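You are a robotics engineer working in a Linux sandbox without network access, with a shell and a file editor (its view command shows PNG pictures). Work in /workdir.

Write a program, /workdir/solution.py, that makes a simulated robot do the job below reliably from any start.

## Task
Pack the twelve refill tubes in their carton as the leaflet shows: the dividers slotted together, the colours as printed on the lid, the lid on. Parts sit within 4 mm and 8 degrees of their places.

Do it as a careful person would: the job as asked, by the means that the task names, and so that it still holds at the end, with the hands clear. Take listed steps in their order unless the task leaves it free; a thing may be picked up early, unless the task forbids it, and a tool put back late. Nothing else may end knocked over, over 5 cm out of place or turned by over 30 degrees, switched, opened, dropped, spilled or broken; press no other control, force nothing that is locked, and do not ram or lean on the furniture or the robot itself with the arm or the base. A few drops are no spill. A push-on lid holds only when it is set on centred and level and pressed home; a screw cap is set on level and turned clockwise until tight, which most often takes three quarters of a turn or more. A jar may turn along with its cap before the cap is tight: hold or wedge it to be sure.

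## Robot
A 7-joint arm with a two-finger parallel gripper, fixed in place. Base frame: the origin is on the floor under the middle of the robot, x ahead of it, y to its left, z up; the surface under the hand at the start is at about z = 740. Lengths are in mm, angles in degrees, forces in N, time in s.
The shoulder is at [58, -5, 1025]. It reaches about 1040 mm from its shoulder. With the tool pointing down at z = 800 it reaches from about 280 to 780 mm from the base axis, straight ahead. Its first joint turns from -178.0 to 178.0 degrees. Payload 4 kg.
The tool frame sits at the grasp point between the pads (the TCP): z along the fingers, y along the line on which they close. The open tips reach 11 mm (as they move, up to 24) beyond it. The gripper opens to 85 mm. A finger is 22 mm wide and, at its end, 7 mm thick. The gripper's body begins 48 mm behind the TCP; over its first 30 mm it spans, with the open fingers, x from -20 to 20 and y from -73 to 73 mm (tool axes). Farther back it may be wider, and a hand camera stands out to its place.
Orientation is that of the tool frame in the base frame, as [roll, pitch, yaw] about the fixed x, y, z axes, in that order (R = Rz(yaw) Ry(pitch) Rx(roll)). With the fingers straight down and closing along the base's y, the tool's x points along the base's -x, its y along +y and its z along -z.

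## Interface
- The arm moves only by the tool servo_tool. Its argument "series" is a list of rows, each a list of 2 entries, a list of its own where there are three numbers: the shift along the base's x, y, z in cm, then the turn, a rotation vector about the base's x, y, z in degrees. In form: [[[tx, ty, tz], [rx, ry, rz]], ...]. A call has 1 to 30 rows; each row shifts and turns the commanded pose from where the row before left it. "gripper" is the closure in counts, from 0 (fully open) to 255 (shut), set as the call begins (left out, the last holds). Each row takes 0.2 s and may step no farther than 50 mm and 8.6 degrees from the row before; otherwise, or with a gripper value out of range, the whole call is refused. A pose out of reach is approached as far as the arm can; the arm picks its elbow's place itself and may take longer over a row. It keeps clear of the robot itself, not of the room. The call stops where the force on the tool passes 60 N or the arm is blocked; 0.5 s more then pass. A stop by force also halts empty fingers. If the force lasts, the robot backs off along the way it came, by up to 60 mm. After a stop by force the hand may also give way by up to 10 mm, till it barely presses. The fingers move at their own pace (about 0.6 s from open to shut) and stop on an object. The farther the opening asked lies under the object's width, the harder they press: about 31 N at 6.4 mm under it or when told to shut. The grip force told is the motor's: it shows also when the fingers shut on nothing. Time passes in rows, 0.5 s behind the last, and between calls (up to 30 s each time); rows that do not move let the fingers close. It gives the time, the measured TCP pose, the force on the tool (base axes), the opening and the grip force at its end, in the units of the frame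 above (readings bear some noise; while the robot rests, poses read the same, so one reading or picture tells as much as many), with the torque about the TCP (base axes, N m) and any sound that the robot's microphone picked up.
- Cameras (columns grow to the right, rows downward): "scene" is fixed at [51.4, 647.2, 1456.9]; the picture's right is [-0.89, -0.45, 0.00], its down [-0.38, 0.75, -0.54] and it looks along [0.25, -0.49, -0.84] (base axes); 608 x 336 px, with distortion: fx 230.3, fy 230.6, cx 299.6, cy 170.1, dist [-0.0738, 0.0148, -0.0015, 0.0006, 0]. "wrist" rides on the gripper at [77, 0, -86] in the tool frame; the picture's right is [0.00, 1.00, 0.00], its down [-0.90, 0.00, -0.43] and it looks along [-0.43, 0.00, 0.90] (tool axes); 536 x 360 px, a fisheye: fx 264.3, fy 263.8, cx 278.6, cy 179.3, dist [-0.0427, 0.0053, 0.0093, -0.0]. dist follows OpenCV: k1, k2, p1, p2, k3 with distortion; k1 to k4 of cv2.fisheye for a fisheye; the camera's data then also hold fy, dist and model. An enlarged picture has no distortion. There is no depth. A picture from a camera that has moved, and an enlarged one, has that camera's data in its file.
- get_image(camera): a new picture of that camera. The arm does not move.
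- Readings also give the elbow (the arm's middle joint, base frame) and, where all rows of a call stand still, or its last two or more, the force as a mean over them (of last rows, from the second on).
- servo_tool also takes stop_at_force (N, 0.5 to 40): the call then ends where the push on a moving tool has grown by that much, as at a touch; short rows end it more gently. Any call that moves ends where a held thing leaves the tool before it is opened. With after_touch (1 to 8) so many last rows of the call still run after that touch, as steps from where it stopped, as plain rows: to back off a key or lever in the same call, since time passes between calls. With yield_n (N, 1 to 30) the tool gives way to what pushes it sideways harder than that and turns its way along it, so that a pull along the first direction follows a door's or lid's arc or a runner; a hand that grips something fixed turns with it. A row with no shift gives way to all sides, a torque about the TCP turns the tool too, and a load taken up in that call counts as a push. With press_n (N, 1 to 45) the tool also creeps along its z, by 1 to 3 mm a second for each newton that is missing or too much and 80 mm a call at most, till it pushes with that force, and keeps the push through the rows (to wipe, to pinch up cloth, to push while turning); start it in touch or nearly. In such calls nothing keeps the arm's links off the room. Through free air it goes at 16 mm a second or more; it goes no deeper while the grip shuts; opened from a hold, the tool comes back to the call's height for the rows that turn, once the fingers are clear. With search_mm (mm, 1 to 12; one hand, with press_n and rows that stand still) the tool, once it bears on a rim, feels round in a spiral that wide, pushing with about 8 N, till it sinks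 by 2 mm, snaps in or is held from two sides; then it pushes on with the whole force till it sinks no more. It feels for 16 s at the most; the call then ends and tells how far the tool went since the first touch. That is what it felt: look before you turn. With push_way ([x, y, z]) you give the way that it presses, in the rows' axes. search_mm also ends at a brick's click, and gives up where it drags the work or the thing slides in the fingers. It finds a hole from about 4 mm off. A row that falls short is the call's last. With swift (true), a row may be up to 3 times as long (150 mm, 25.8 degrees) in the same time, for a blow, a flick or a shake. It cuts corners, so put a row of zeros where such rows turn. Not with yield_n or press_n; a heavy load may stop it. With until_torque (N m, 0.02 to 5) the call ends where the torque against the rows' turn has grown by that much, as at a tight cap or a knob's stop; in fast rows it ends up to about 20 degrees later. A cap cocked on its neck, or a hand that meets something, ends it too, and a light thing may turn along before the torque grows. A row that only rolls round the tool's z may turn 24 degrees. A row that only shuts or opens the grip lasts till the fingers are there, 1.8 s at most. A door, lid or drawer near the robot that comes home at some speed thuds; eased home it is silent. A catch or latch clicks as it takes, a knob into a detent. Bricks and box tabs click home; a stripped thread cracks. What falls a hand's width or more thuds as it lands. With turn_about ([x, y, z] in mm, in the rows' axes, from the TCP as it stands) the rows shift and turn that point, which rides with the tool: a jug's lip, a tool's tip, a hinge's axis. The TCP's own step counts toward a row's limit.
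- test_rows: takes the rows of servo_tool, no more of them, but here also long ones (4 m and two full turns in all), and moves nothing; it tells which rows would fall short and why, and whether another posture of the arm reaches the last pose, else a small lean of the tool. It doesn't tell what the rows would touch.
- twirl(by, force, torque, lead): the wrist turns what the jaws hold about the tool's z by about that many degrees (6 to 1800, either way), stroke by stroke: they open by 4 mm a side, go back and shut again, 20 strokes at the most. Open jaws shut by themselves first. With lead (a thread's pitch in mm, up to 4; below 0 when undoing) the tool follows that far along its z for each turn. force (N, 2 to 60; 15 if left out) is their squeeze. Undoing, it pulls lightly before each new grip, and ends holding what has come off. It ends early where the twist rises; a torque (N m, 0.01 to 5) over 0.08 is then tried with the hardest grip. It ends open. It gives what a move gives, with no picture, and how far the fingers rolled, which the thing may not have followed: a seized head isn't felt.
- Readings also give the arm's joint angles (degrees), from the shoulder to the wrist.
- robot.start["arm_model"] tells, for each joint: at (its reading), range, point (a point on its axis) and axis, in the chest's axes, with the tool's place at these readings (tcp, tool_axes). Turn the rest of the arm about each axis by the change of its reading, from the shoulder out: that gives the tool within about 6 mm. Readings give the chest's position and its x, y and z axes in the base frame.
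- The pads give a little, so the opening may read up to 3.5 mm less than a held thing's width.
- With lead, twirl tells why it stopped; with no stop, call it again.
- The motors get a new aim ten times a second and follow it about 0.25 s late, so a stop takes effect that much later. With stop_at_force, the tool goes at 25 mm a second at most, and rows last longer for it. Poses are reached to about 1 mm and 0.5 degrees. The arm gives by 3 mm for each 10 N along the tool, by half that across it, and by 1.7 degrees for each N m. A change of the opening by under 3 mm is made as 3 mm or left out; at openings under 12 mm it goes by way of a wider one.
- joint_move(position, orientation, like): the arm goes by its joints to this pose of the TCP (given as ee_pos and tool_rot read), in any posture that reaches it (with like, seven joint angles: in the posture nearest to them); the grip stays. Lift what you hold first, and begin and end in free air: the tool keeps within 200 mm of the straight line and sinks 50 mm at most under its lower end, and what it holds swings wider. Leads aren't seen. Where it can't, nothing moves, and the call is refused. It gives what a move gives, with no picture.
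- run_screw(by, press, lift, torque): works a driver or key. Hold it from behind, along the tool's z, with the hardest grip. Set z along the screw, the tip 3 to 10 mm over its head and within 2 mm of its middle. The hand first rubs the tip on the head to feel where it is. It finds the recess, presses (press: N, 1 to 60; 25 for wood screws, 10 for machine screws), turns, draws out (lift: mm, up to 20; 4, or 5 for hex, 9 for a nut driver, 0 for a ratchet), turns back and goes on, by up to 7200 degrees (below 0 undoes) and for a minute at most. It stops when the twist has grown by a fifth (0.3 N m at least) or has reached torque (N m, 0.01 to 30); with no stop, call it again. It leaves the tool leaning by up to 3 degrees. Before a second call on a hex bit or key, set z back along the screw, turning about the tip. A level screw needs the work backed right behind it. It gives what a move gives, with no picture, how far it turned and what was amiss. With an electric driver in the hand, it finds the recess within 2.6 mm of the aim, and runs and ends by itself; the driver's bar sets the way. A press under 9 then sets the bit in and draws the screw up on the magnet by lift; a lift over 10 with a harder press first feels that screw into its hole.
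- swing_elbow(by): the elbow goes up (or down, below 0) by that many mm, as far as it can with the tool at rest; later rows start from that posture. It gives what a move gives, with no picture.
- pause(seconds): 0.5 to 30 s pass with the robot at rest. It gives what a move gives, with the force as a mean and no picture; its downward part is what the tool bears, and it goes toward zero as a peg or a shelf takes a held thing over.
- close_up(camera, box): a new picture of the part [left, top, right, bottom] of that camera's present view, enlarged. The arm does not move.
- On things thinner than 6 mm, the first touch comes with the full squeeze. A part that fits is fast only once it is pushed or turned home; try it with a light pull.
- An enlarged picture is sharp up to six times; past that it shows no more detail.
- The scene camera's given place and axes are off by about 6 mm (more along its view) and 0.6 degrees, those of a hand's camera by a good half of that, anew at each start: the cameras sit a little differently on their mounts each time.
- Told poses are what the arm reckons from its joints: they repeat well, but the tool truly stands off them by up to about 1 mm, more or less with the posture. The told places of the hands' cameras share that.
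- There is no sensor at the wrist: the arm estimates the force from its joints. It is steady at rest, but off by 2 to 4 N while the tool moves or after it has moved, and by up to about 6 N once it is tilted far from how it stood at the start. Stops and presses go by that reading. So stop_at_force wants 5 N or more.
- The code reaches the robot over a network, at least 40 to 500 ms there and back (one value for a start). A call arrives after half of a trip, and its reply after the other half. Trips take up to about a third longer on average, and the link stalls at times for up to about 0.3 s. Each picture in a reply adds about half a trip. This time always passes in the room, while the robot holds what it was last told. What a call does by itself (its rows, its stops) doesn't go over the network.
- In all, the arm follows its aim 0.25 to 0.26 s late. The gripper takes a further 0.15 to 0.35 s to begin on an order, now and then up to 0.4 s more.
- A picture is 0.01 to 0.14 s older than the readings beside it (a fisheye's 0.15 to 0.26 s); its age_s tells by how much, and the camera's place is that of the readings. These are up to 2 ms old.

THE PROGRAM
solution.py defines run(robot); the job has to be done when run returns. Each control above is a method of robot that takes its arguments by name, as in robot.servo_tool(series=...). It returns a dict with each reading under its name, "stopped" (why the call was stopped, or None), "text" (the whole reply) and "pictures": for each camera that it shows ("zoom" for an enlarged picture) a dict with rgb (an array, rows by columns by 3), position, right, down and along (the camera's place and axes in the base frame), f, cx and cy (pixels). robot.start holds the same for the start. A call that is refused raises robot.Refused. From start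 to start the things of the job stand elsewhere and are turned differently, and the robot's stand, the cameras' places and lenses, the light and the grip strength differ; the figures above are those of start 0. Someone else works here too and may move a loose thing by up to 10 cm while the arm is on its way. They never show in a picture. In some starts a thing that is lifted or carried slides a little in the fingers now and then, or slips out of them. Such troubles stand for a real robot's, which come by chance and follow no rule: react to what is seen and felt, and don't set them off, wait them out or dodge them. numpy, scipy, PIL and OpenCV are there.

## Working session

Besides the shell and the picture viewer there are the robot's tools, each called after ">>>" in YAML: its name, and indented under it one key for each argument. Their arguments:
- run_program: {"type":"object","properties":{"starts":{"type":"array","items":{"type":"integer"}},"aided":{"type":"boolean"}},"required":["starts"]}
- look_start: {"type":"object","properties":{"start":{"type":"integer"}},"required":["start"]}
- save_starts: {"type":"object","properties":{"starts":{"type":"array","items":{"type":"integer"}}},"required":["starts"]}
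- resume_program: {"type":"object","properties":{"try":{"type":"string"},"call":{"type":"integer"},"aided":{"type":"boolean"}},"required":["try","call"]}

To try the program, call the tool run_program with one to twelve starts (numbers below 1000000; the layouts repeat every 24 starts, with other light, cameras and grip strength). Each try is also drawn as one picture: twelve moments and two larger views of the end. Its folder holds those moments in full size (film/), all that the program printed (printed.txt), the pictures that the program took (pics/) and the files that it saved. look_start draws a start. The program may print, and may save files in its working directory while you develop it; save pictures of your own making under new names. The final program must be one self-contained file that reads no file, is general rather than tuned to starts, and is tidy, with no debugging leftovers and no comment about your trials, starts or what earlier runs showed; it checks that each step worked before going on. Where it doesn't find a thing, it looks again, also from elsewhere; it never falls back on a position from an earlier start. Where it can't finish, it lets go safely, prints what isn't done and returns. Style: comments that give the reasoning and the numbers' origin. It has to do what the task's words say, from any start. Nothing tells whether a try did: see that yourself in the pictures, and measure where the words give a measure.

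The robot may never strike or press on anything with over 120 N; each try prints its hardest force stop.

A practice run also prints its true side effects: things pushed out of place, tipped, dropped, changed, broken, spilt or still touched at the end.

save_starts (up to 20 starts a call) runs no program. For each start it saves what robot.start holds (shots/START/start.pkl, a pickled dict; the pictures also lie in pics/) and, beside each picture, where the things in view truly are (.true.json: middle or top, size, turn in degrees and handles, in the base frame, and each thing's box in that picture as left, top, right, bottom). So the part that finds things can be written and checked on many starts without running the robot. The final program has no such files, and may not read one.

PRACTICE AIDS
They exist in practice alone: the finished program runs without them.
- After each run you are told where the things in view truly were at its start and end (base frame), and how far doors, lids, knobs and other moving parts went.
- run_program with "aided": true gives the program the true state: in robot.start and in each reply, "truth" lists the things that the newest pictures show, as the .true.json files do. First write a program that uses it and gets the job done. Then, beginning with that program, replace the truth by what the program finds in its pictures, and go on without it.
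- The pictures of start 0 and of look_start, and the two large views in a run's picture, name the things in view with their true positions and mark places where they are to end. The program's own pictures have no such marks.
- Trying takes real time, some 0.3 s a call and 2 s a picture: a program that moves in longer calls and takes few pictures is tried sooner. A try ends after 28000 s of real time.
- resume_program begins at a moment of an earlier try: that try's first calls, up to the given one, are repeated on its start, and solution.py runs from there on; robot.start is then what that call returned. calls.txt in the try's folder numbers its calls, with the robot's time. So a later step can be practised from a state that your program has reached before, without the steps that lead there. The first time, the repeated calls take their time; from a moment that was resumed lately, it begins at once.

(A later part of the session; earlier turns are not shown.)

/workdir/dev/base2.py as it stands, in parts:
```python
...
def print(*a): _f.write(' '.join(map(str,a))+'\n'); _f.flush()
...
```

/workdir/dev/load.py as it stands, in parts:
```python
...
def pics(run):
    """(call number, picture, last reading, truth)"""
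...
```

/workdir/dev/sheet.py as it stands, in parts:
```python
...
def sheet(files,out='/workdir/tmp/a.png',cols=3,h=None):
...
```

View /workdir/tmp/a.png

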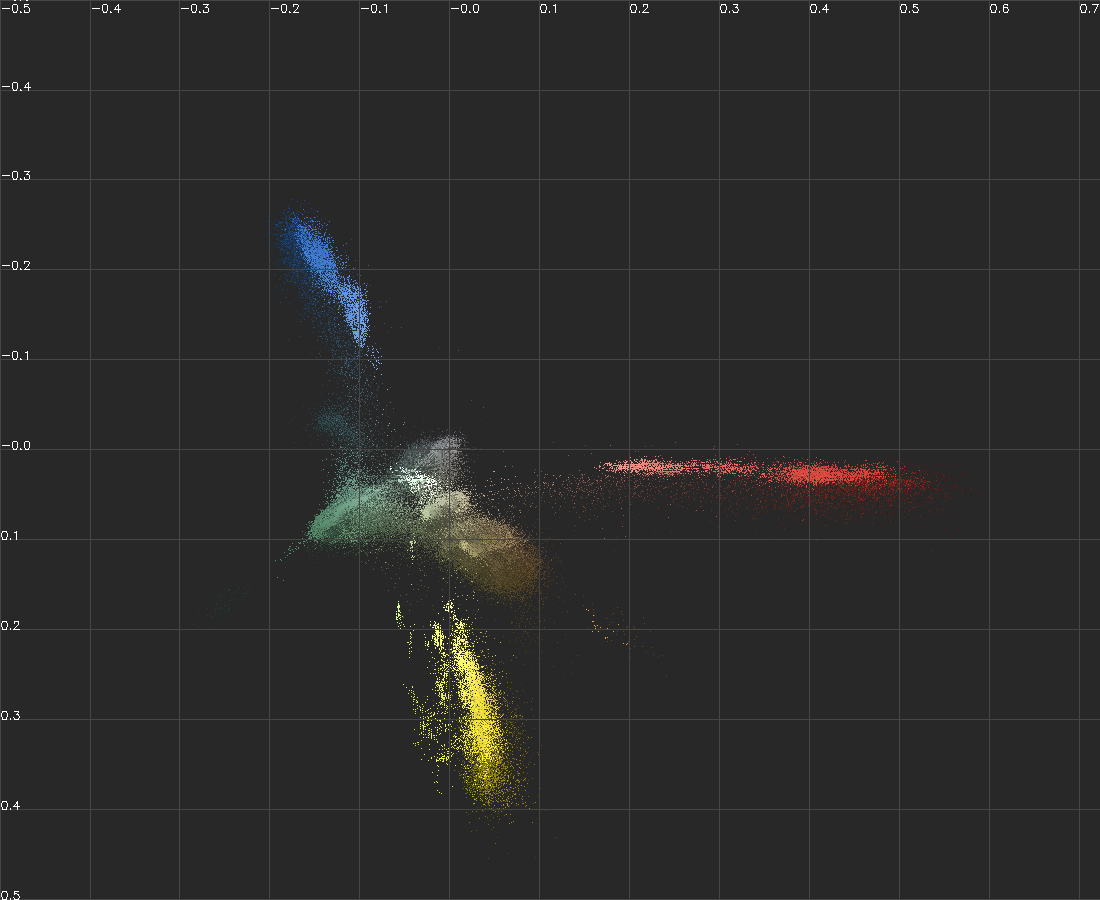

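```bash
cd /workdir && ls && ls src dev runs && wc -l src/*.py dev/*.py && cat src/a_head.py src/c_geom.py src/d_view.py
```

```text
dev
pics
runs
shots
solution.py
src
start0
tmp
dev:
base0.py
base1.py
base2.py
calib0.py
cam0.py
load.py
meas.py
meas2.py
meas3.py
mont.py
orth.py
rec.py
sheet.py
survey_run.py
t1.py
t2.py

runs:
002_start1
004_start19
005_start19
006_start18
007_start18
008_start18
009_start18
010_start0
010_start1
010_start10
010_start14
010_start15
010_start17
010_start22
010_start23
010_start4
010_start5

src:
a_head.py
c_geom.py
d_view.py
f_arm.py
   12 src/a_head.py
   84 src/c_geom.py
   65 src/d_view.py
  103 src/f_arm.py
   29 dev/base0.py
   50 dev/base1.py
   71 dev/base2.py
   52 dev/calib0.py
   19 dev/cam0.py
   17 dev/load.py
   36 dev/meas.py
   38 dev/meas2.py
   17 dev/meas3.py
   22 dev/mont.py
   17 dev/orth.py
   32 dev/rec.py
   12 dev/sheet.py
   12 dev/survey_run.py
   13 dev/t1.py
   19 dev/t2.py
  720 total
"""Pack twelve refill tubes in their carton: short dividers, long divider, tubes, lid.

Lengths are in mm, angles in degrees, forces in N. Things are found by fitting their
known shapes to the wrist camera's pictures; every part is looked at just before it is
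taken, again in the hand over the carton, and once more after it is let go.
"""
import cv2
import numpy as np
from scipy import ndimage
from scipy.optimize import least_squares
from scipy.spatial.transform import Rotation


# ---------------------------------------------------------------- geometry

UP = np.array([0.0, 0.0, 1.0])
FINGERS_DOWN = np.diag([1.0, -1.0, -1.0])


def wrap(angle, period=360.0):
    return (angle + period / 2) % period - period / 2


def unit(v):
    return v / np.maximum(np.linalg.norm(v, axis=-1, keepdims=True), 1e-9)


def heading(angle):
    return np.array([np.cos(np.radians(angle)), np.sin(np.radians(angle)), 0.0])


def bearing(v):
    return float(np.degrees(np.arctan2(v[1], v[0])))


def turn(vector):
    """Rotation matrix of a rotation vector given in degrees."""
    return cv2.Rodrigues(np.radians(np.asarray(vector, float)))[0]


def turn_of(matrix):
    return np.degrees(Rotation.from_matrix(matrix).as_rotvec())


def angle_between(a, b):
    return float(np.degrees(np.arccos(np.clip(unit(a) @ unit(b), -1, 1))))


class Pose:
    """A place and an orientation; called on points, it carries them to the outer frame."""

    def __init__(self, p=(0, 0, 0), R=np.eye(3)):
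        self.p, self.R = np.array(p, float), np.array(R, float)

    @staticmethod
    def flat(x, y, z, yaw):
        return Pose((x, y, z), turn((0, 0, yaw)))

    def __call__(self, points):
        return np.asarray(points, float) @ self.R.T + self.p

    def __mul__(self, other):
        return Pose(self(other.p), self.R @ other.R)

    def inverse(self):
        return Pose(-self.p @ self.R, self.R.T)

    def local(self, points):
        return (np.asarray(points, float) - self.p) @ self.R

    def shifted(self, by):
        return Pose(self.p + by, self.R)

    def nudged(self, six):
        """Shifted and turned along and about its own axes."""
        return self * Pose(six[:3], turn(six[3:]))

    @property
    def yaw(self):
        return bearing(self.R[:, 0])

    @property
    def tilt(self):
        return angle_between(self.R[:, 2], UP)


def hand_axes(yaw, lean=0.0, toward=0.0):
    """Tool axes: fingers down, camera on the side `yaw`, tips swung by `lean` `toward` a bearing."""
    return turn(lean * heading(toward - 90)) @ turn((0, 0, yaw)) @ FINGERS_DOWN


def lean_and_yaw(R):
    """The reverse of hand_axes, with the lean as a rotation vector."""
    lean = unit(np.cross(-UP, R[:, 2])) * angle_between(-UP, R[:, 2])
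    return lean, bearing(turn(-lean) @ R[:, 0])


# ---------------------------------------------------------------- pictures

class View:
    """One picture with its lens and its place. `mount` corrects the told place of the camera."""

    def __init__(self, picture, tool=None, opening=None):
        self.rgb = np.asarray(picture["rgb"])
        self.height, self.width = self.rgb.shape[:2]
        self.focal = np.array([picture["f"], picture.get("fy", picture["f"])])
        self.centre = np.array([picture["cx"], picture["cy"]])
        self.fisheye = picture.get("model") == "fisheye"
        self.dist = np.append(picture.get("dist", []), np.zeros(5))
        axes = np.column_stack([picture["right"], picture["down"], picture["along"]])
        self.told = Pose(picture["position"], Rotation.from_matrix(axes).as_matrix())
        self.pose = self.told
        self.tool, self.opening = tool, opening

    def remount(self, mount):
        self.pose = self.told.nudged(mount)
        return self

    def _fish(self, t):
        k = self.dist
        return 1 + t ** 2 * (k[0] + t ** 2 * (k[1] + t ** 2 * (k[2] + t ** 2 * k[3])))

    def _bend(self, a, b):
        k = self.dist
        r2 = np.minimum(a * a + b * b, 4.0)
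        g = 1 + r2 * (k[0] + r2 * (k[1] + r2 * k[4]))
        return (a * g + 2 * k[2] * a * b + k[3] * (r2 + 2 * a * a),
                b * g + 2 * k[3] * a * b + k[2] * (r2 + 2 * b * b))

    def project(self, points, pose=None):
        x, y, z = np.moveaxis((pose or self.pose).local(points), -1, 0)
        if self.fisheye:
            r = np.maximum(np.hypot(x, y), 1e-9)
            t = np.minimum(np.arctan2(r, z), 1.5)
            scale = t * self._fish(t) / r
            a, b = x * scale, y * scale
        else:
            z = np.maximum(z, 1.0)
            a, b = self._bend(x / z, y / z)
        return np.stack([a, b], -1) * self.focal + self.centre

    def rays(self, pixels):
        a, b = np.moveaxis((np.asarray(pixels, float) - self.centre) / self.focal, -1, 0)
        if self.fisheye:
            t = seen = np.maximum(np.hypot(a, b), 1e-9)
            for _ in range(6):
                t = seen / self._fish(t)
            d = [a / seen * np.sin(t), b / seen * np.sin(t), np.cos(t)]
        else:
            x, y = a, b
            for _ in range(8):
                bent = self._bend(x, y)
                x, y = x + a - bent[0], y + b - bent[1]
            d = [x, y, np.ones_like(x)]
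        return unit(np.stack(d, -1)) @ self.pose.R.T

    def on_level(self, pixels, z):
        """Where the rays of these pixels meet the level plane at height z."""
        d = self.rays(pixels)
        return self.pose.p + d * ((z - self.pose.p[2]) / np.minimum(d[..., 2], -0.02))[..., None]
```

```bash
cd /workdir && cat src/f_arm.py dev/rec.py dev/survey_run.py dev/load.py dev/sheet.py dev/cam0.py
```

```text
# ---------------------------------------------------------------- the arm

class Reach:
    """Where the arm gets to, from its link lengths; the elbow is taken to point up."""

    def __init__(self, start):
        model = start["arm_model"]
        chest = Pose(start["chest position"], np.array(start["chest axes"]).T)
        point = chest(model["point"])
        self.shoulder = np.append(point[0][:2], point[1][2])
        axis = np.array(model["axis"]) @ chest.R.T
        self.upper = abs((point[3] - point[1]) @ axis[2])
        self.fore = abs((point[5] - point[3]) @ axis[4])
        self.hand = float(np.linalg.norm(chest(model["tcp"]) - point[5]))

    def polar(self, p):
        d = np.asarray(p)[:2] - self.shoulder[:2]
        return float(np.hypot(*d)), bearing(d)

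    def point(self, radius, azimuth, z):
        return np.append(self.shoulder[:2] + radius * heading(azimuth)[:2], z)

    def posture(self, tool):
        """Spare length of the stretched arm, and the angles of joints 4 to 7."""
        wrist = tool.p - self.hand * tool.R[:, 2]
        radius, azimuth = self.polar(wrist)
        rise = wrist[2] - self.shoulder[2]
        a, b, span = self.upper, self.fore, np.hypot(radius, rise)
        elbow = np.arccos(np.clip((span ** 2 - a * a - b * b) / (2 * a * b), -1, 1))
        pitch = np.pi / 2 - np.arctan2(rise, radius) + np.arctan2(a * np.sin(elbow), b + a * np.cos(elbow))
        M = (turn((0, 0, azimuth)) @ turn((0, np.degrees(pitch), 0))).T @ tool.R
        return (a + b - span, np.degrees(elbow), bearing(M[:, 2]), angle_between(M[:, 2], UP),
                wrap(180 - bearing((-M[2, 0], M[2, 1]))))

    def allows(self, tool, spare=8.0):
        """Inside the joints' ranges, and off the straight wrist where the servo would flail."""
        left, elbow, twist, bend, roll = self.posture(tool)
        return left >= spare and elbow < 135 and abs(twist) < 115 and 14 < bend < 108 and abs(roll) < 158


class Arm:
    """Moves to absolute poses through servo_tool, and keeps the last readings."""

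    STILL = [[0.0, 0.0, 0.0], [0.0, 0.0, 0.0]]

    def __init__(self, robot):
        self.robot = robot
        self.reach = Reach(robot.start)
        self.last = robot.start

    @property
    def tool(self):
        axes = Rotation.from_euler("xyz", self.last["tool_rot"], degrees=True).as_matrix()
        return Pose(self.last["ee_pos"], axes)

    @property
    def opening(self):
        return self.last["gripper_width"]

    def way(self, start, goal, step=40.0, arc=True):
        """Poses from start to goal: round the shoulder, and turning the way that keeps joint 7 off its stop."""
        (lean0, yaw0), (lean1, yaw1) = lean_and_yaw(start.R), lean_and_yaw(goal.R)
        (r0, a0), (r1, a1) = self.reach.polar(start.p), self.reach.polar(goal.p)
        spin = wrap(yaw1 - yaw0)
        if arc:
            roll = self.reach.posture(goal)[4] - self.reach.posture(start)[4]
            spin += 360 * round((roll + a1 - a0 - spin) / 360)
        length = max(np.linalg.norm(goal.p - start.p), arc * np.radians(abs(a1 - a0)) * max(r0, r1))
        count = max(length / step, (abs(spin) + np.linalg.norm(lean1 - lean0)) / 7.5)
        # A long move starts and ends with a row of half the length, so that nothing is jerked.
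        shares = np.ones(max(1, int(np.ceil(count - 1e-6))))
        if len(shares) > 2 and step > 10:
            shares = np.concatenate([[0.5], shares[1:], [0.5]])
        poses = []
        for s in np.cumsum(shares) / shares.sum():
            p = start.p + s * (goal.p - start.p)
            if arc:
                p = self.reach.point(r0 + s * (r1 - r0), a0 + s * (a1 - a0), p[2])
            poses.append(Pose(p, turn(lean0 + s * (lean1 - lean0)) @ hand_axes(yaw0 + s * spin)))
        return poses

    def follow(self, poses, rest=1, **options):
        """Runs through the poses; False if the robot stopped on the way."""
        rows, before = [], self.tool
        for pose in poses:
            rows.append([((pose.p - before.p) / 10).tolist(), turn_of(pose.R @ before.R.T).tolist()])
            before = pose
        rows += [self.STILL] * rest
        for first in range(0, len(rows), 30):
            self.last = self.robot.servo_tool(series=rows[first:first + 30], **options)
            if self.last["stopped"]:
                return False
        return True

    def straight(self, goal, step=30.0, **options):
        return self.follow(self.way(self.tool, goal, step, arc=False), **options)

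    def raise_elbow(self):
        """The servo shares each turn of the hand with the elbow, which so creeps sideways and down."""
        if abs(self.last["joint angles"][2]) > 35:
            self.last = self.robot.swing_elbow(by=300)


# ======== development only
import pickle as _pk, time as _tm
_f = open('log.txt', 'w')
def LOG(*a):
    with np.printoptions(precision=2, suppress=True, linewidth=200):
        _f.write(' '.join(('%.2f' % x if isinstance(x, float) else 'P[%s|%s]' % (np.round(x.p, 1), np.round(turn_of(x.R), 1)) if isinstance(x, Pose) else str(x)) for x in a) + '\n'); _f.flush()
class Rec:
    def __init__(s, robot):
        s._r = robot; s.start = robot.start; s.Refused = robot.Refused; s.n = 0; s.last = robot.start
        s.f = open('calls.pkl', 'wb'); _pk.dump((0, 'start', {}, dict(robot.start)), s.f); s.f.flush()
    def __getattr__(s, name):
        def call(**kw):
            s.n += 1
            r = getattr(s._r, name)(**kw)
            _pk.dump((s.n, name, kw, dict(r)), s.f); s.f.flush()
            if 'ee_pos' in r:
                extra = [l for l in r['text'].split('\n') if not l.startswith(('time_s', 'ee_pos', 'tool_rot', 'contact_f', 'ft_t', 'gripper_', 'joint', 'elbow', 'chest', 'mean force'))]
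                LOG('  #%d' % s.n, name[:5], len(kw.get('series', [])), {k: v for k, v in kw.items() if k != 'series'} or '', 't', r['time_s'], r['ee_pos'], r['tool_rot'], 'F', r['contact_force'], 'w', r['gripper_width'], r['gripper_force'], 'q', [int(q) for q in r['joint angles']], ' | '.join(e[:70] for e in extra))
            else:
                LOG('  #%d' % s.n, name, kw.get('camera', ''))
            return r
        return call
_run = run
def run(robot):
    import builtins, traceback
    def _p(*a): LOG('PRINT', *a); builtins.print(*a)
    globals()['print'] = _p
    t = _tm.time()
    try: _run(Rec(robot))
    except Exception: LOG(traceback.format_exc()); raise
    finally: LOG('real', _tm.time() - t, 'cpu', _tm.process_time())
def run(robot):
    arm=Arm(robot); K=arm.reach
    LOG(K.shoulder,K.upper,K.fore,K.hand)
    T=robot.start['truth']; C=[t for t in T if t['name']=='tube carton'][0]
    d,a=K.polar(C['centre']); a0=K.polar(arm.tool.p)[1]
    def go(g):
        LOG(np.array(K.posture(g)),K.allows(g)); arm.follow(arm.way(arm.tool,g)); arm.raise_elbow()
    for da in sorted((-35,0,35),key=lambda x:x*np.sign(a-a0+1e-3)):
        go(Pose(K.point(520,a+da,1040),hand_axes(a+da,30,a+da))); robot.get_image(camera='wrist')
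    r=min(d,640)-30
    for rel,lean,dr in((80,0,0),(0,25,-20),(-80,0,0)):
        go(Pose(K.point(r+dr,a,915),hand_axes(a+rel,lean,a))); robot.get_image(camera='wrist')
import pickle,numpy as np,cv2,sys,os
np.set_printoptions(precision=2,suppress=True,linewidth=200)
def calls(run):
    out=[]
    with open(f'/workdir/runs/{run}/calls.pkl','rb') as f:
        while True:
            try: out.append(pickle.load(f))
            except EOFError: break
    return out
def pics(run):
    """(call number, picture, last reading, truth)"""
    out=[];last=None
    for n,name,kw,r in calls(run):
        if 'ee_pos' in r: last=r
        if n>0:
            for c,P in (r.get('pictures') or {}).items(): out.append((n,P,last,r.get('truth')))
    return out
import sys,cv2,numpy as np
def sheet(files,out='/workdir/tmp/a.png',cols=3,h=None):
    ims=[cv2.imread(f) if isinstance(f,str) else f for f in files]
    if h: ims=[cv2.resize(i,(i.shape[1]*h//i.shape[0],h),interpolation=cv2.INTER_AREA) for i in ims]
    H=max(i.shape[0] for i in ims);W=max(i.shape[1] for i in ims)
    o=np.zeros((H*((len(ims)+cols-1)//cols),W*cols,3),np.uint8)
    for j,i in enumerate(ims):
        y,x=(j//cols)*H,(j%cols)*W; o[y:y+i.shape[0],x:x+i.shape[1]]=i
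        if isinstance(files[j],str): cv2.putText(o,files[j].split('/')[-1][:-4],(x+4,y+14),0,0.5,(0,255,255),1)
    cv2.imwrite(out,o)
if __name__=='__main__':
    sheet(sys.argv[2:],cols=int(sys.argv[1]))
import numpy as np, cv2, pickle, json
def proj(P,X):
    R=np.array([P['right'],P['down'],P['along']]); c=(np.asarray(X,float)-P['position'])@R.T
    x,y,z=c[...,0],c[...,1],c[...,2]
    m=P.get('model'); k=P.get('dist')
    if m=='fisheye':
        r=np.hypot(x,y); t=np.arctan2(r,z); td=t*(1+k[0]*t**2+k[1]*t**4+k[2]*t**6+k[3]*t**8); s=td/np.maximum(r,1e-9); a,b=x*s,y*s
    else:
        z=np.maximum(z,1e-3); a,b=x/z,y/z
        if m=='radial':
            r2=a*a+b*b; g=1+k[0]*r2+k[1]*r2**2+k[4]*r2**3
            a,b=a*g+2*k[2]*a*b+k[3]*(r2+2*a*a),b*g+k[2]*(r2+2*b*b)+2*k[3]*a*b
    return np.stack([P['f']*a+P['cx'],P.get('fy',P['f'])*b+P['cy']],-1)
def truth(s):
    T={}
    for c in ('scene','wrist'):
        for t in json.load(open(f'/workdir/shots/{s}/pics/000_{c}.true.json'))['things']:
            T[(t['name'],tuple(t['centre']))]=t
    return list(T.values())
```

```bash
cd /workdir && cat dev/calib0.py; python3 -c "
import json
t=json.load(open('shots/0/pics/'+sorted([f for f in __import__('os').listdir('shots/0/pics') if 'true' in f])[0]))
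print(json.dumps(t)[:3000])"; ls shots/0 shots/0/pics runs/010_start0
```

```text
import numpy as np, cv2, pickle,sys
from cam0 import proj
from scipy.spatial.transform import Rotation as Rot
from scipy.optimize import least_squares
from scipy.ndimage import map_coordinates
def corr(P,d):
    R=np.array([P['right'],P['down'],P['along']]).T
    Q=dict(P); Q['position']=P['position']+R@d[:3]; R=R@Rot.from_rotvec(np.radians(d[3:])).as_matrix()
    Q['right'],Q['down'],Q['along']=R.T; return Q
def place(X,x):
    c,s=np.cos(np.radians(x[3])),np.sin(np.radians(x[3])); return X@np.array([[c,s,0],[-s,c,0],[0,0,1]])+x[:3]
def rim(L,W):
    X=[];N=[]
    for s in(-1,1):
        for u in np.arange(-126,127,6): X.append([u,s*W,0]);N.append([0,s,0])
        for v in np.arange(-48,49,4): X.append([s*L,v,0]);N.append([s,0,0])
    return np.array(X,float),np.array(N,float)
def measure(P,x,L,W,rng):
    X,N=rim(L,W); g=P['rgb'].astype(np.float32); g=g[...,0]
    T=np.cross(N,[0,0,1]); u=proj(P,place(X,x)); t=proj(P,place(X+T,x))-u; t/=np.linalg.norm(t,axis=1)[:,None]; n=np.c_[t[:,1],-t[:,0]]
    w=np.abs(((proj(P,place(X+N,x))-u)*n).sum(1))
    s=np.arange(-rng,rng+.01,0.1)
    def I(o):
        q=u[:,None]+n[:,None]*(s[None]+o[:,None])[...,None]
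        return sum(map_coordinates(g,[q[...,1]+k*t[:,1,None],q[...,0]+k*t[:,0,None]],order=3,prefilter=False) for k in(-1,0,1))/3
    a=I(-w+.5)-I(-w-.5); b=I(w-.5)-I(w+.5)
    sc=a+b-0.3*np.abs(a-b); k=sc.argmax(1); ok=(sc.max(1)>15)&(k>0)&(k<len(s)-1)&(u[:,0]>5)&(u[:,0]<530)&(u[:,1]>5)&(u[:,1]<355)
    ok&=~((u[:,1]>215)&(np.abs(u[:,0]-275)>75)&(np.abs(u[:,0]-275)<90+(u[:,1]-215)*1.2+40))&(u[:,1]<330)
    return np.nonzero(ok)[0],(u+n*s[k][:,None])[ok],n[ok]
def calib(Ps,x0,fixdim=False):
    p=np.r_[x0,np.zeros(6),132.5,52.5]
    for it,rng in enumerate((9,5,2,2)):
        M=[measure(corr(P,p[4:10]),p[:4],p[10],p[11],rng) for P in Ps]
        def res(p):
            X,_=rim(p[10],p[11])
            return [((proj(corr(P,p[4:10]),place(X[i],p[:4]))-u)*n).sum(1) for P,(i,u,n) in zip(Ps,M)]
        p=least_squares(lambda p:np.concatenate(res(p)+[p[4:7]/30,p[7:10]/3,(p[10:]-[132.5,52.5])*(100 if fixdim else .1)]),p,loss='cauchy',f_scale=1 if it<2 else .4).x
    return p,res(p),M
if __name__=='__main__':
    log=pickle.load(open('/workdir/runs/007_start18/log.pkl','rb')); D={l['name']:l for l in log}
    np.set_printoptions(precision=2,suppress=True,linewidth=150)
    for names in ([f'c{i}' for i in range(11)],['c1','c3','c5'],['c3','c5'],['c1','c3','c5','c10'],['c3','c7','c8','c9']):
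        Ps=[D[n]['pic'] for n in names]
        p,r,M=calib(Ps,[469,325,810,129],len(names)<11); print(names,p); print([(len(a),round(np.median(np.abs(a)),2)) for a in r])
        if len(names)==11:
            np.save('/workdir/tmp/p18.npy',p)
            for n,P,(i,u,nn) in zip(names,Ps,M):
                X,_=rim(p[10],p[11]); Q=corr(P,p[4:10])
                x=least_squares(lambda x:((proj(Q,place(X[i],x))-u)*nn).sum(1),p[:4],loss='cauchy',f_scale=.4)
                print(n,x.x-p[:4],np.median(np.abs(x.fun)))
    for l in log[:5]:
        P=l['pic']; R=Rot.from_euler('xyz',l['rot'],degrees=True).as_matrix(); print(l['name'],(P['position']-l['ee'])@R,P['along']@R)
{"time_s": 0.0, "things": [{"name": "tube carton", "centre": [468.0, 501.0, 775.0], "size": [267.0, 107.0, 70.0], "yaw": -47.0, "tilt": 0, "foot_top_z": [740.0, 810.0], "box": [185, 159, 229, 248]}, {"name": "short divider", "centre": [149.0, 510.0, 770.0], "size": [100.0, 3.0, 40.0], "yaw": 64.0, "tilt": 0, "foot_top_z": [750.0, 790.0], "box": [275, 238, 304, 264]}, {"name": "short divider", "centre": [177.0, 496.0, 770.0], "size": [100.0, 3.0, 40.0], "yaw": 64.0, "tilt": 0, "foot_top_z": [750.0, 790.0], "box": [269, 230, 298, 254]}, {"name": "short divider", "centre": [206.0, 482.0, 770.0], "size": [100.0, 3.0, 40.0], "yaw": 64.0, "tilt": 0, "foot_top_z": [750.0, 790.0], "box": [262, 222, 292, 245]}, {"name": "short divider", "centre": [235.0, 468.0, 770.0], "size": [100.0, 3.0, 40.0], "yaw": 64.0, "tilt": 0, "foot_top_z": [750.0, 790.0], "box": [257, 214, 286, 238]}, {"name": "short divider", "centre": [264.0, 454.0, 770.0], "size": [100.0, 3.0, 40.0], "yaw": 64.0, "tilt": 0, "foot_top_z": [750.0, 790.0], "box": [252, 207, 280, 229]}, {"name": "long divider", "centre": [201.0, 640.0, 770.0], "size": [259.0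, 3.0, 40.0], "yaw": -45.0, "tilt": 0, "foot_top_z": [750.0, 790.0], "box": [240, 237, 262, 340]}, {"name": "red refill tube", "centre": [595.0, 362.0, 770.0], "size": [32.0, 32.0, 60.0], "yaw": 30.0, "tilt": 0, "foot_top_z": [740.0, 800.0], "box": [197, 149, 211, 162]}, {"name": "blue refill tube", "centre": [668.0, 13.0, 770.0], "size": [32.0, 32.0, 60.0], "yaw": -82.0, "tilt": 0, "foot_top_z": [740.0, 800.0], "box": [239, 89, 248, 104]}, {"name": "yellow refill tube", "centre": [827.0, 397.0, 770.0], "size": [32.0, 32.0, 60.0], "yaw": -45.0, "tilt": 0, "foot_top_z": [740.0, 800.0], "box": [147, 133, 162, 146]}, {"name": "yellow refill tube", "centre": [441.0, 320.0, 770.0], "size": [32.0, 32.0, 60.0], "yaw": -85.0, "tilt": 0, "foot_top_z": [740.0, 800.0], "box": [238, 156, 251, 173]}, {"name": "red refill tube", "centre": [409.0, 391.0, 770.0], "size": [32.0, 32.0, 60.0], "yaw": 156.0, "tilt": 0, "foot_top_z": [740.0, 800.0], "box": [234, 175, 246, 191]}, {"name": "blue refill tube", "centre": [716.0, 138.0, 770.0], "size": [32.0, 32.0, 60.0], "yaw": 23.0, "tilt": 0, "foot_top_z": [740.0, 800.0], "box": [212, 102, 223, 117]}, {"name": "blue refill tube", "centre": [560.0, 216.0, 770.0], "size": [32.0, 32.0, 60.0], "yaw": -140.0, "tilt": 0, "foot_top_z": [740.0, 800.0], "box": [230, 126, 241, 142]}, {"name": "red refill tube", "centre": [499.0, 112.0, 770.0], "size": [32.0, 32.0, 60.0], "yaw": 149.0, "tilt": 0, "foot_top_z": [740.0, 800.0], "box": [258, 114, 268, 130]}, {"name": "yellow refill tube", "centre": [333.0, 312.0, 770.0], "size": [32.0, 32.0, 60.0], "yaw": 88.0, "tilt": 0, "foot_top_z": [740.0, 800.0], "box": [266, 167, 276, 183]}]}
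runs/010_start0:
calls.pkl
calls.txt
film
film.png
log.txt
pics
printed.txt
solution.py

shots/0:
pics
start.pkl

shots/0/pics:
000_scene.json
000_scene.png
000_scene.true.json
000_wrist.json
000_wrist.png
000_wrist.true.json
```

```bash
cd /workdir && python3 dev/sheet.py 3 runs/010_start0/pics/*wrist.png && ls runs/010_start0/pics && cat runs/010_start0/log.txt | cut -c1-250 | head -40; cat dev/t2.py
```

```text
000_scene.json
000_scene.png
000_wrist.json
000_wrist.png
003_wrist.json
003_wrist.png
005_wrist.json
005_wrist.png
009_wrist.json
009_wrist.png
012_wrist.json
012_wrist.png
014_wrist.json
014_wrist.png
017_wrist.json
017_wrist.png
[  59.9    -0.08 1024.9 ] 420.73 314.36 309.50
[272.95 103.61   0.    35.55   0.  ] True
  #1 servo 28  t 6.20 [559.8, 141.5, 1039.9] [-179.9, -30.2, 15.8] F [1.5, -1.0, -0.7] w 85.10 0.20 q [0, 11, -19, 103, 7, 35, -6] 
  #2 get_image wrist
[272.95 103.61  -0.    35.55   0.  ] True
  #3 servo 10  t 9.20 [387.9, 403.2, 1040.1] [179.6, -29.9, 51.1] F [3.6, -0.4, -0.5] w 85.10 0.10 q [25, 13, -31, 102, 14, 36, -12] 
  #4 get_image wrist
[272.95 103.61   0.    35.55   0.  ] True
  #5 servo 10  t 12.10 [97.6, 519.1, 1040.0] [-179.7, -29.8, 85.6] F [3.8, 0.7, 0.9] w 85.10 0.10 q [50, 15, -44, 102, 21, 38, -19] 
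  #6 swing 0 {'by': 300} t 13.70 [97.9, 519.2, 1040.0] [-179.6, -29.8, 85.5] F [0.6, 0.3, 0.6] w 85.10 0.10 q [64, 12, -26, 102, 11, 36, -9] out of reach, approached as far as the arm can: row 1
  #7 get_image wrist
[93.27 59.03  0.   73.92 80.  ] True
  #8 servo 13  t 17.20 [446.1, 472.1, 914.5] [179.9, 0.0, 130.8] F [0.2, 1.8, -1.0] w 85.10 0.10 q [39, 49, -27, 58, 21, 75, 67] 
  #9 get_image wrist
[245.22  97.79  -0.    27.07   0.  ] True
  #10 servo 16  t 21.30 [432.0, 457.8, 914.3] [-179.9, -25.2, 51.1] F [2.0, -1.0, 0.1] w 85.10 0.10 q [45, 30, -7, 97, 8, 26, -6] 
  #11 get_image wrist
[ 93.27  59.03   0.    73.92 -80.  ] True
  #12 servo 17  t 25.60 [444.9, 472.8, 914.5] [179.9, 0.2, -29.3] F [0.0, 1.5, -1.2] w 85.10 0.10 q [56, 47, 13, 59, -10, 74, -74] 
  #13 get_image wrist
real 41.56 cpu 0.40
from load import *
from sheet import sheet
plot=np.zeros((900,1100,3),np.uint8)+40
for s in (0,1,4,5,10,14,15,17,22,23):
    o=[]
    for n,P,last,T in pics(f'010_start{s}'):
        rgb=P['rgb']; hsv=cv2.cvtColor(rgb,cv2.COLOR_RGB2HSV)
        m=(hsv[...,0]>50)&(hsv[...,0]<95)&(hsv[...,1]>35)&(hsv[...,1]<160)&(hsv[...,2]>40)
        g=np.median(rgb[m],0); o.append(g)
        x=rgb.astype(np.float32)/g*[85,122,100]
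        gr=cv2.morphologyEx(rgb,cv2.MORPH_GRADIENT,np.ones((3,3))).max(2)
        k=(gr<30)&(x.max(2)>50); x=x[k][::7]; S=x.sum(1)
        u=((x[:,0]-x[:,1])/S*900+450).astype(int); v=((x[:,1]-x[:,2])/S*900+450).astype(int)
        ok=(u>=0)&(u<1100)&(v>=0)&(v<900); plot[v[ok],u[ok]]=np.clip(x[ok][:,::-1]*1.2,0,255)
    print(s,*o)
for a in np.arange(-.5,.8,.1):
    cv2.line(plot,(int(a*900+450),0),(int(a*900+450),900),(70,70,70),1);cv2.line(plot,(0,int(a*900+450)),(1100,int(a*900+450)),(70,70,70),1)
    cv2.putText(plot,'%.1f'%a,(int(a*900+450),12),0,.4,(255,255,255));cv2.putText(plot,'%.1f'%a,(0,int(a*900+450)),0,.4,(255,255,255))
cv2.imwrite('/workdir/tmp/a.png',plot)
```

View /workdir/tmp/a.png

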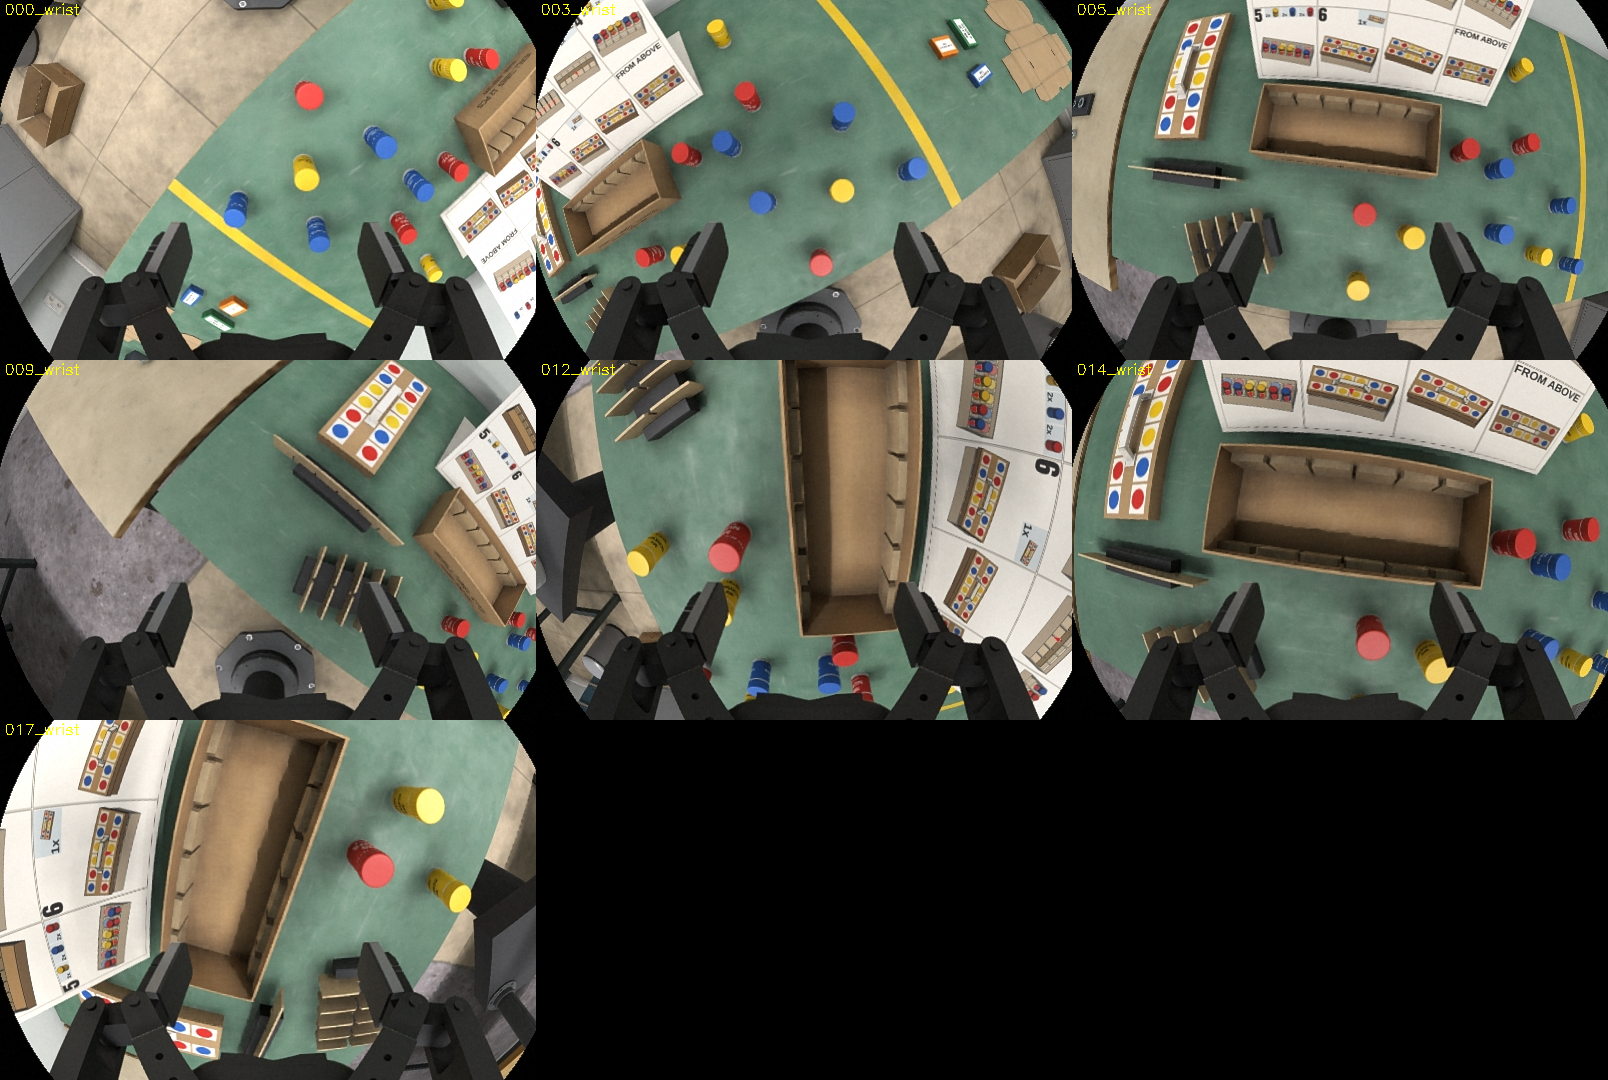

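View /workdir/start0/pics/000_scene.png

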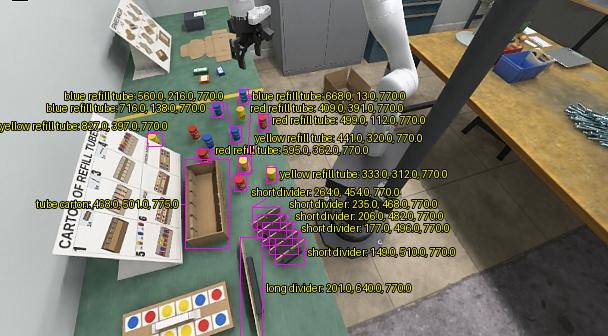

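```bash
cd /workdir/dev && python3 -c "
from load import *
from sheet import sheet
o=[]
for s in (1,4,5,10,14,15,17,22,23):
    P=pics(f'010_start{s}')[1][1]; im=P['rgb'][...,::-1].copy(); cv2.putText(im,str(s),(5,20),0,.7,(0,255,255),2); o.append(im)
sheet(o)
"
```

```text
(no output)
```

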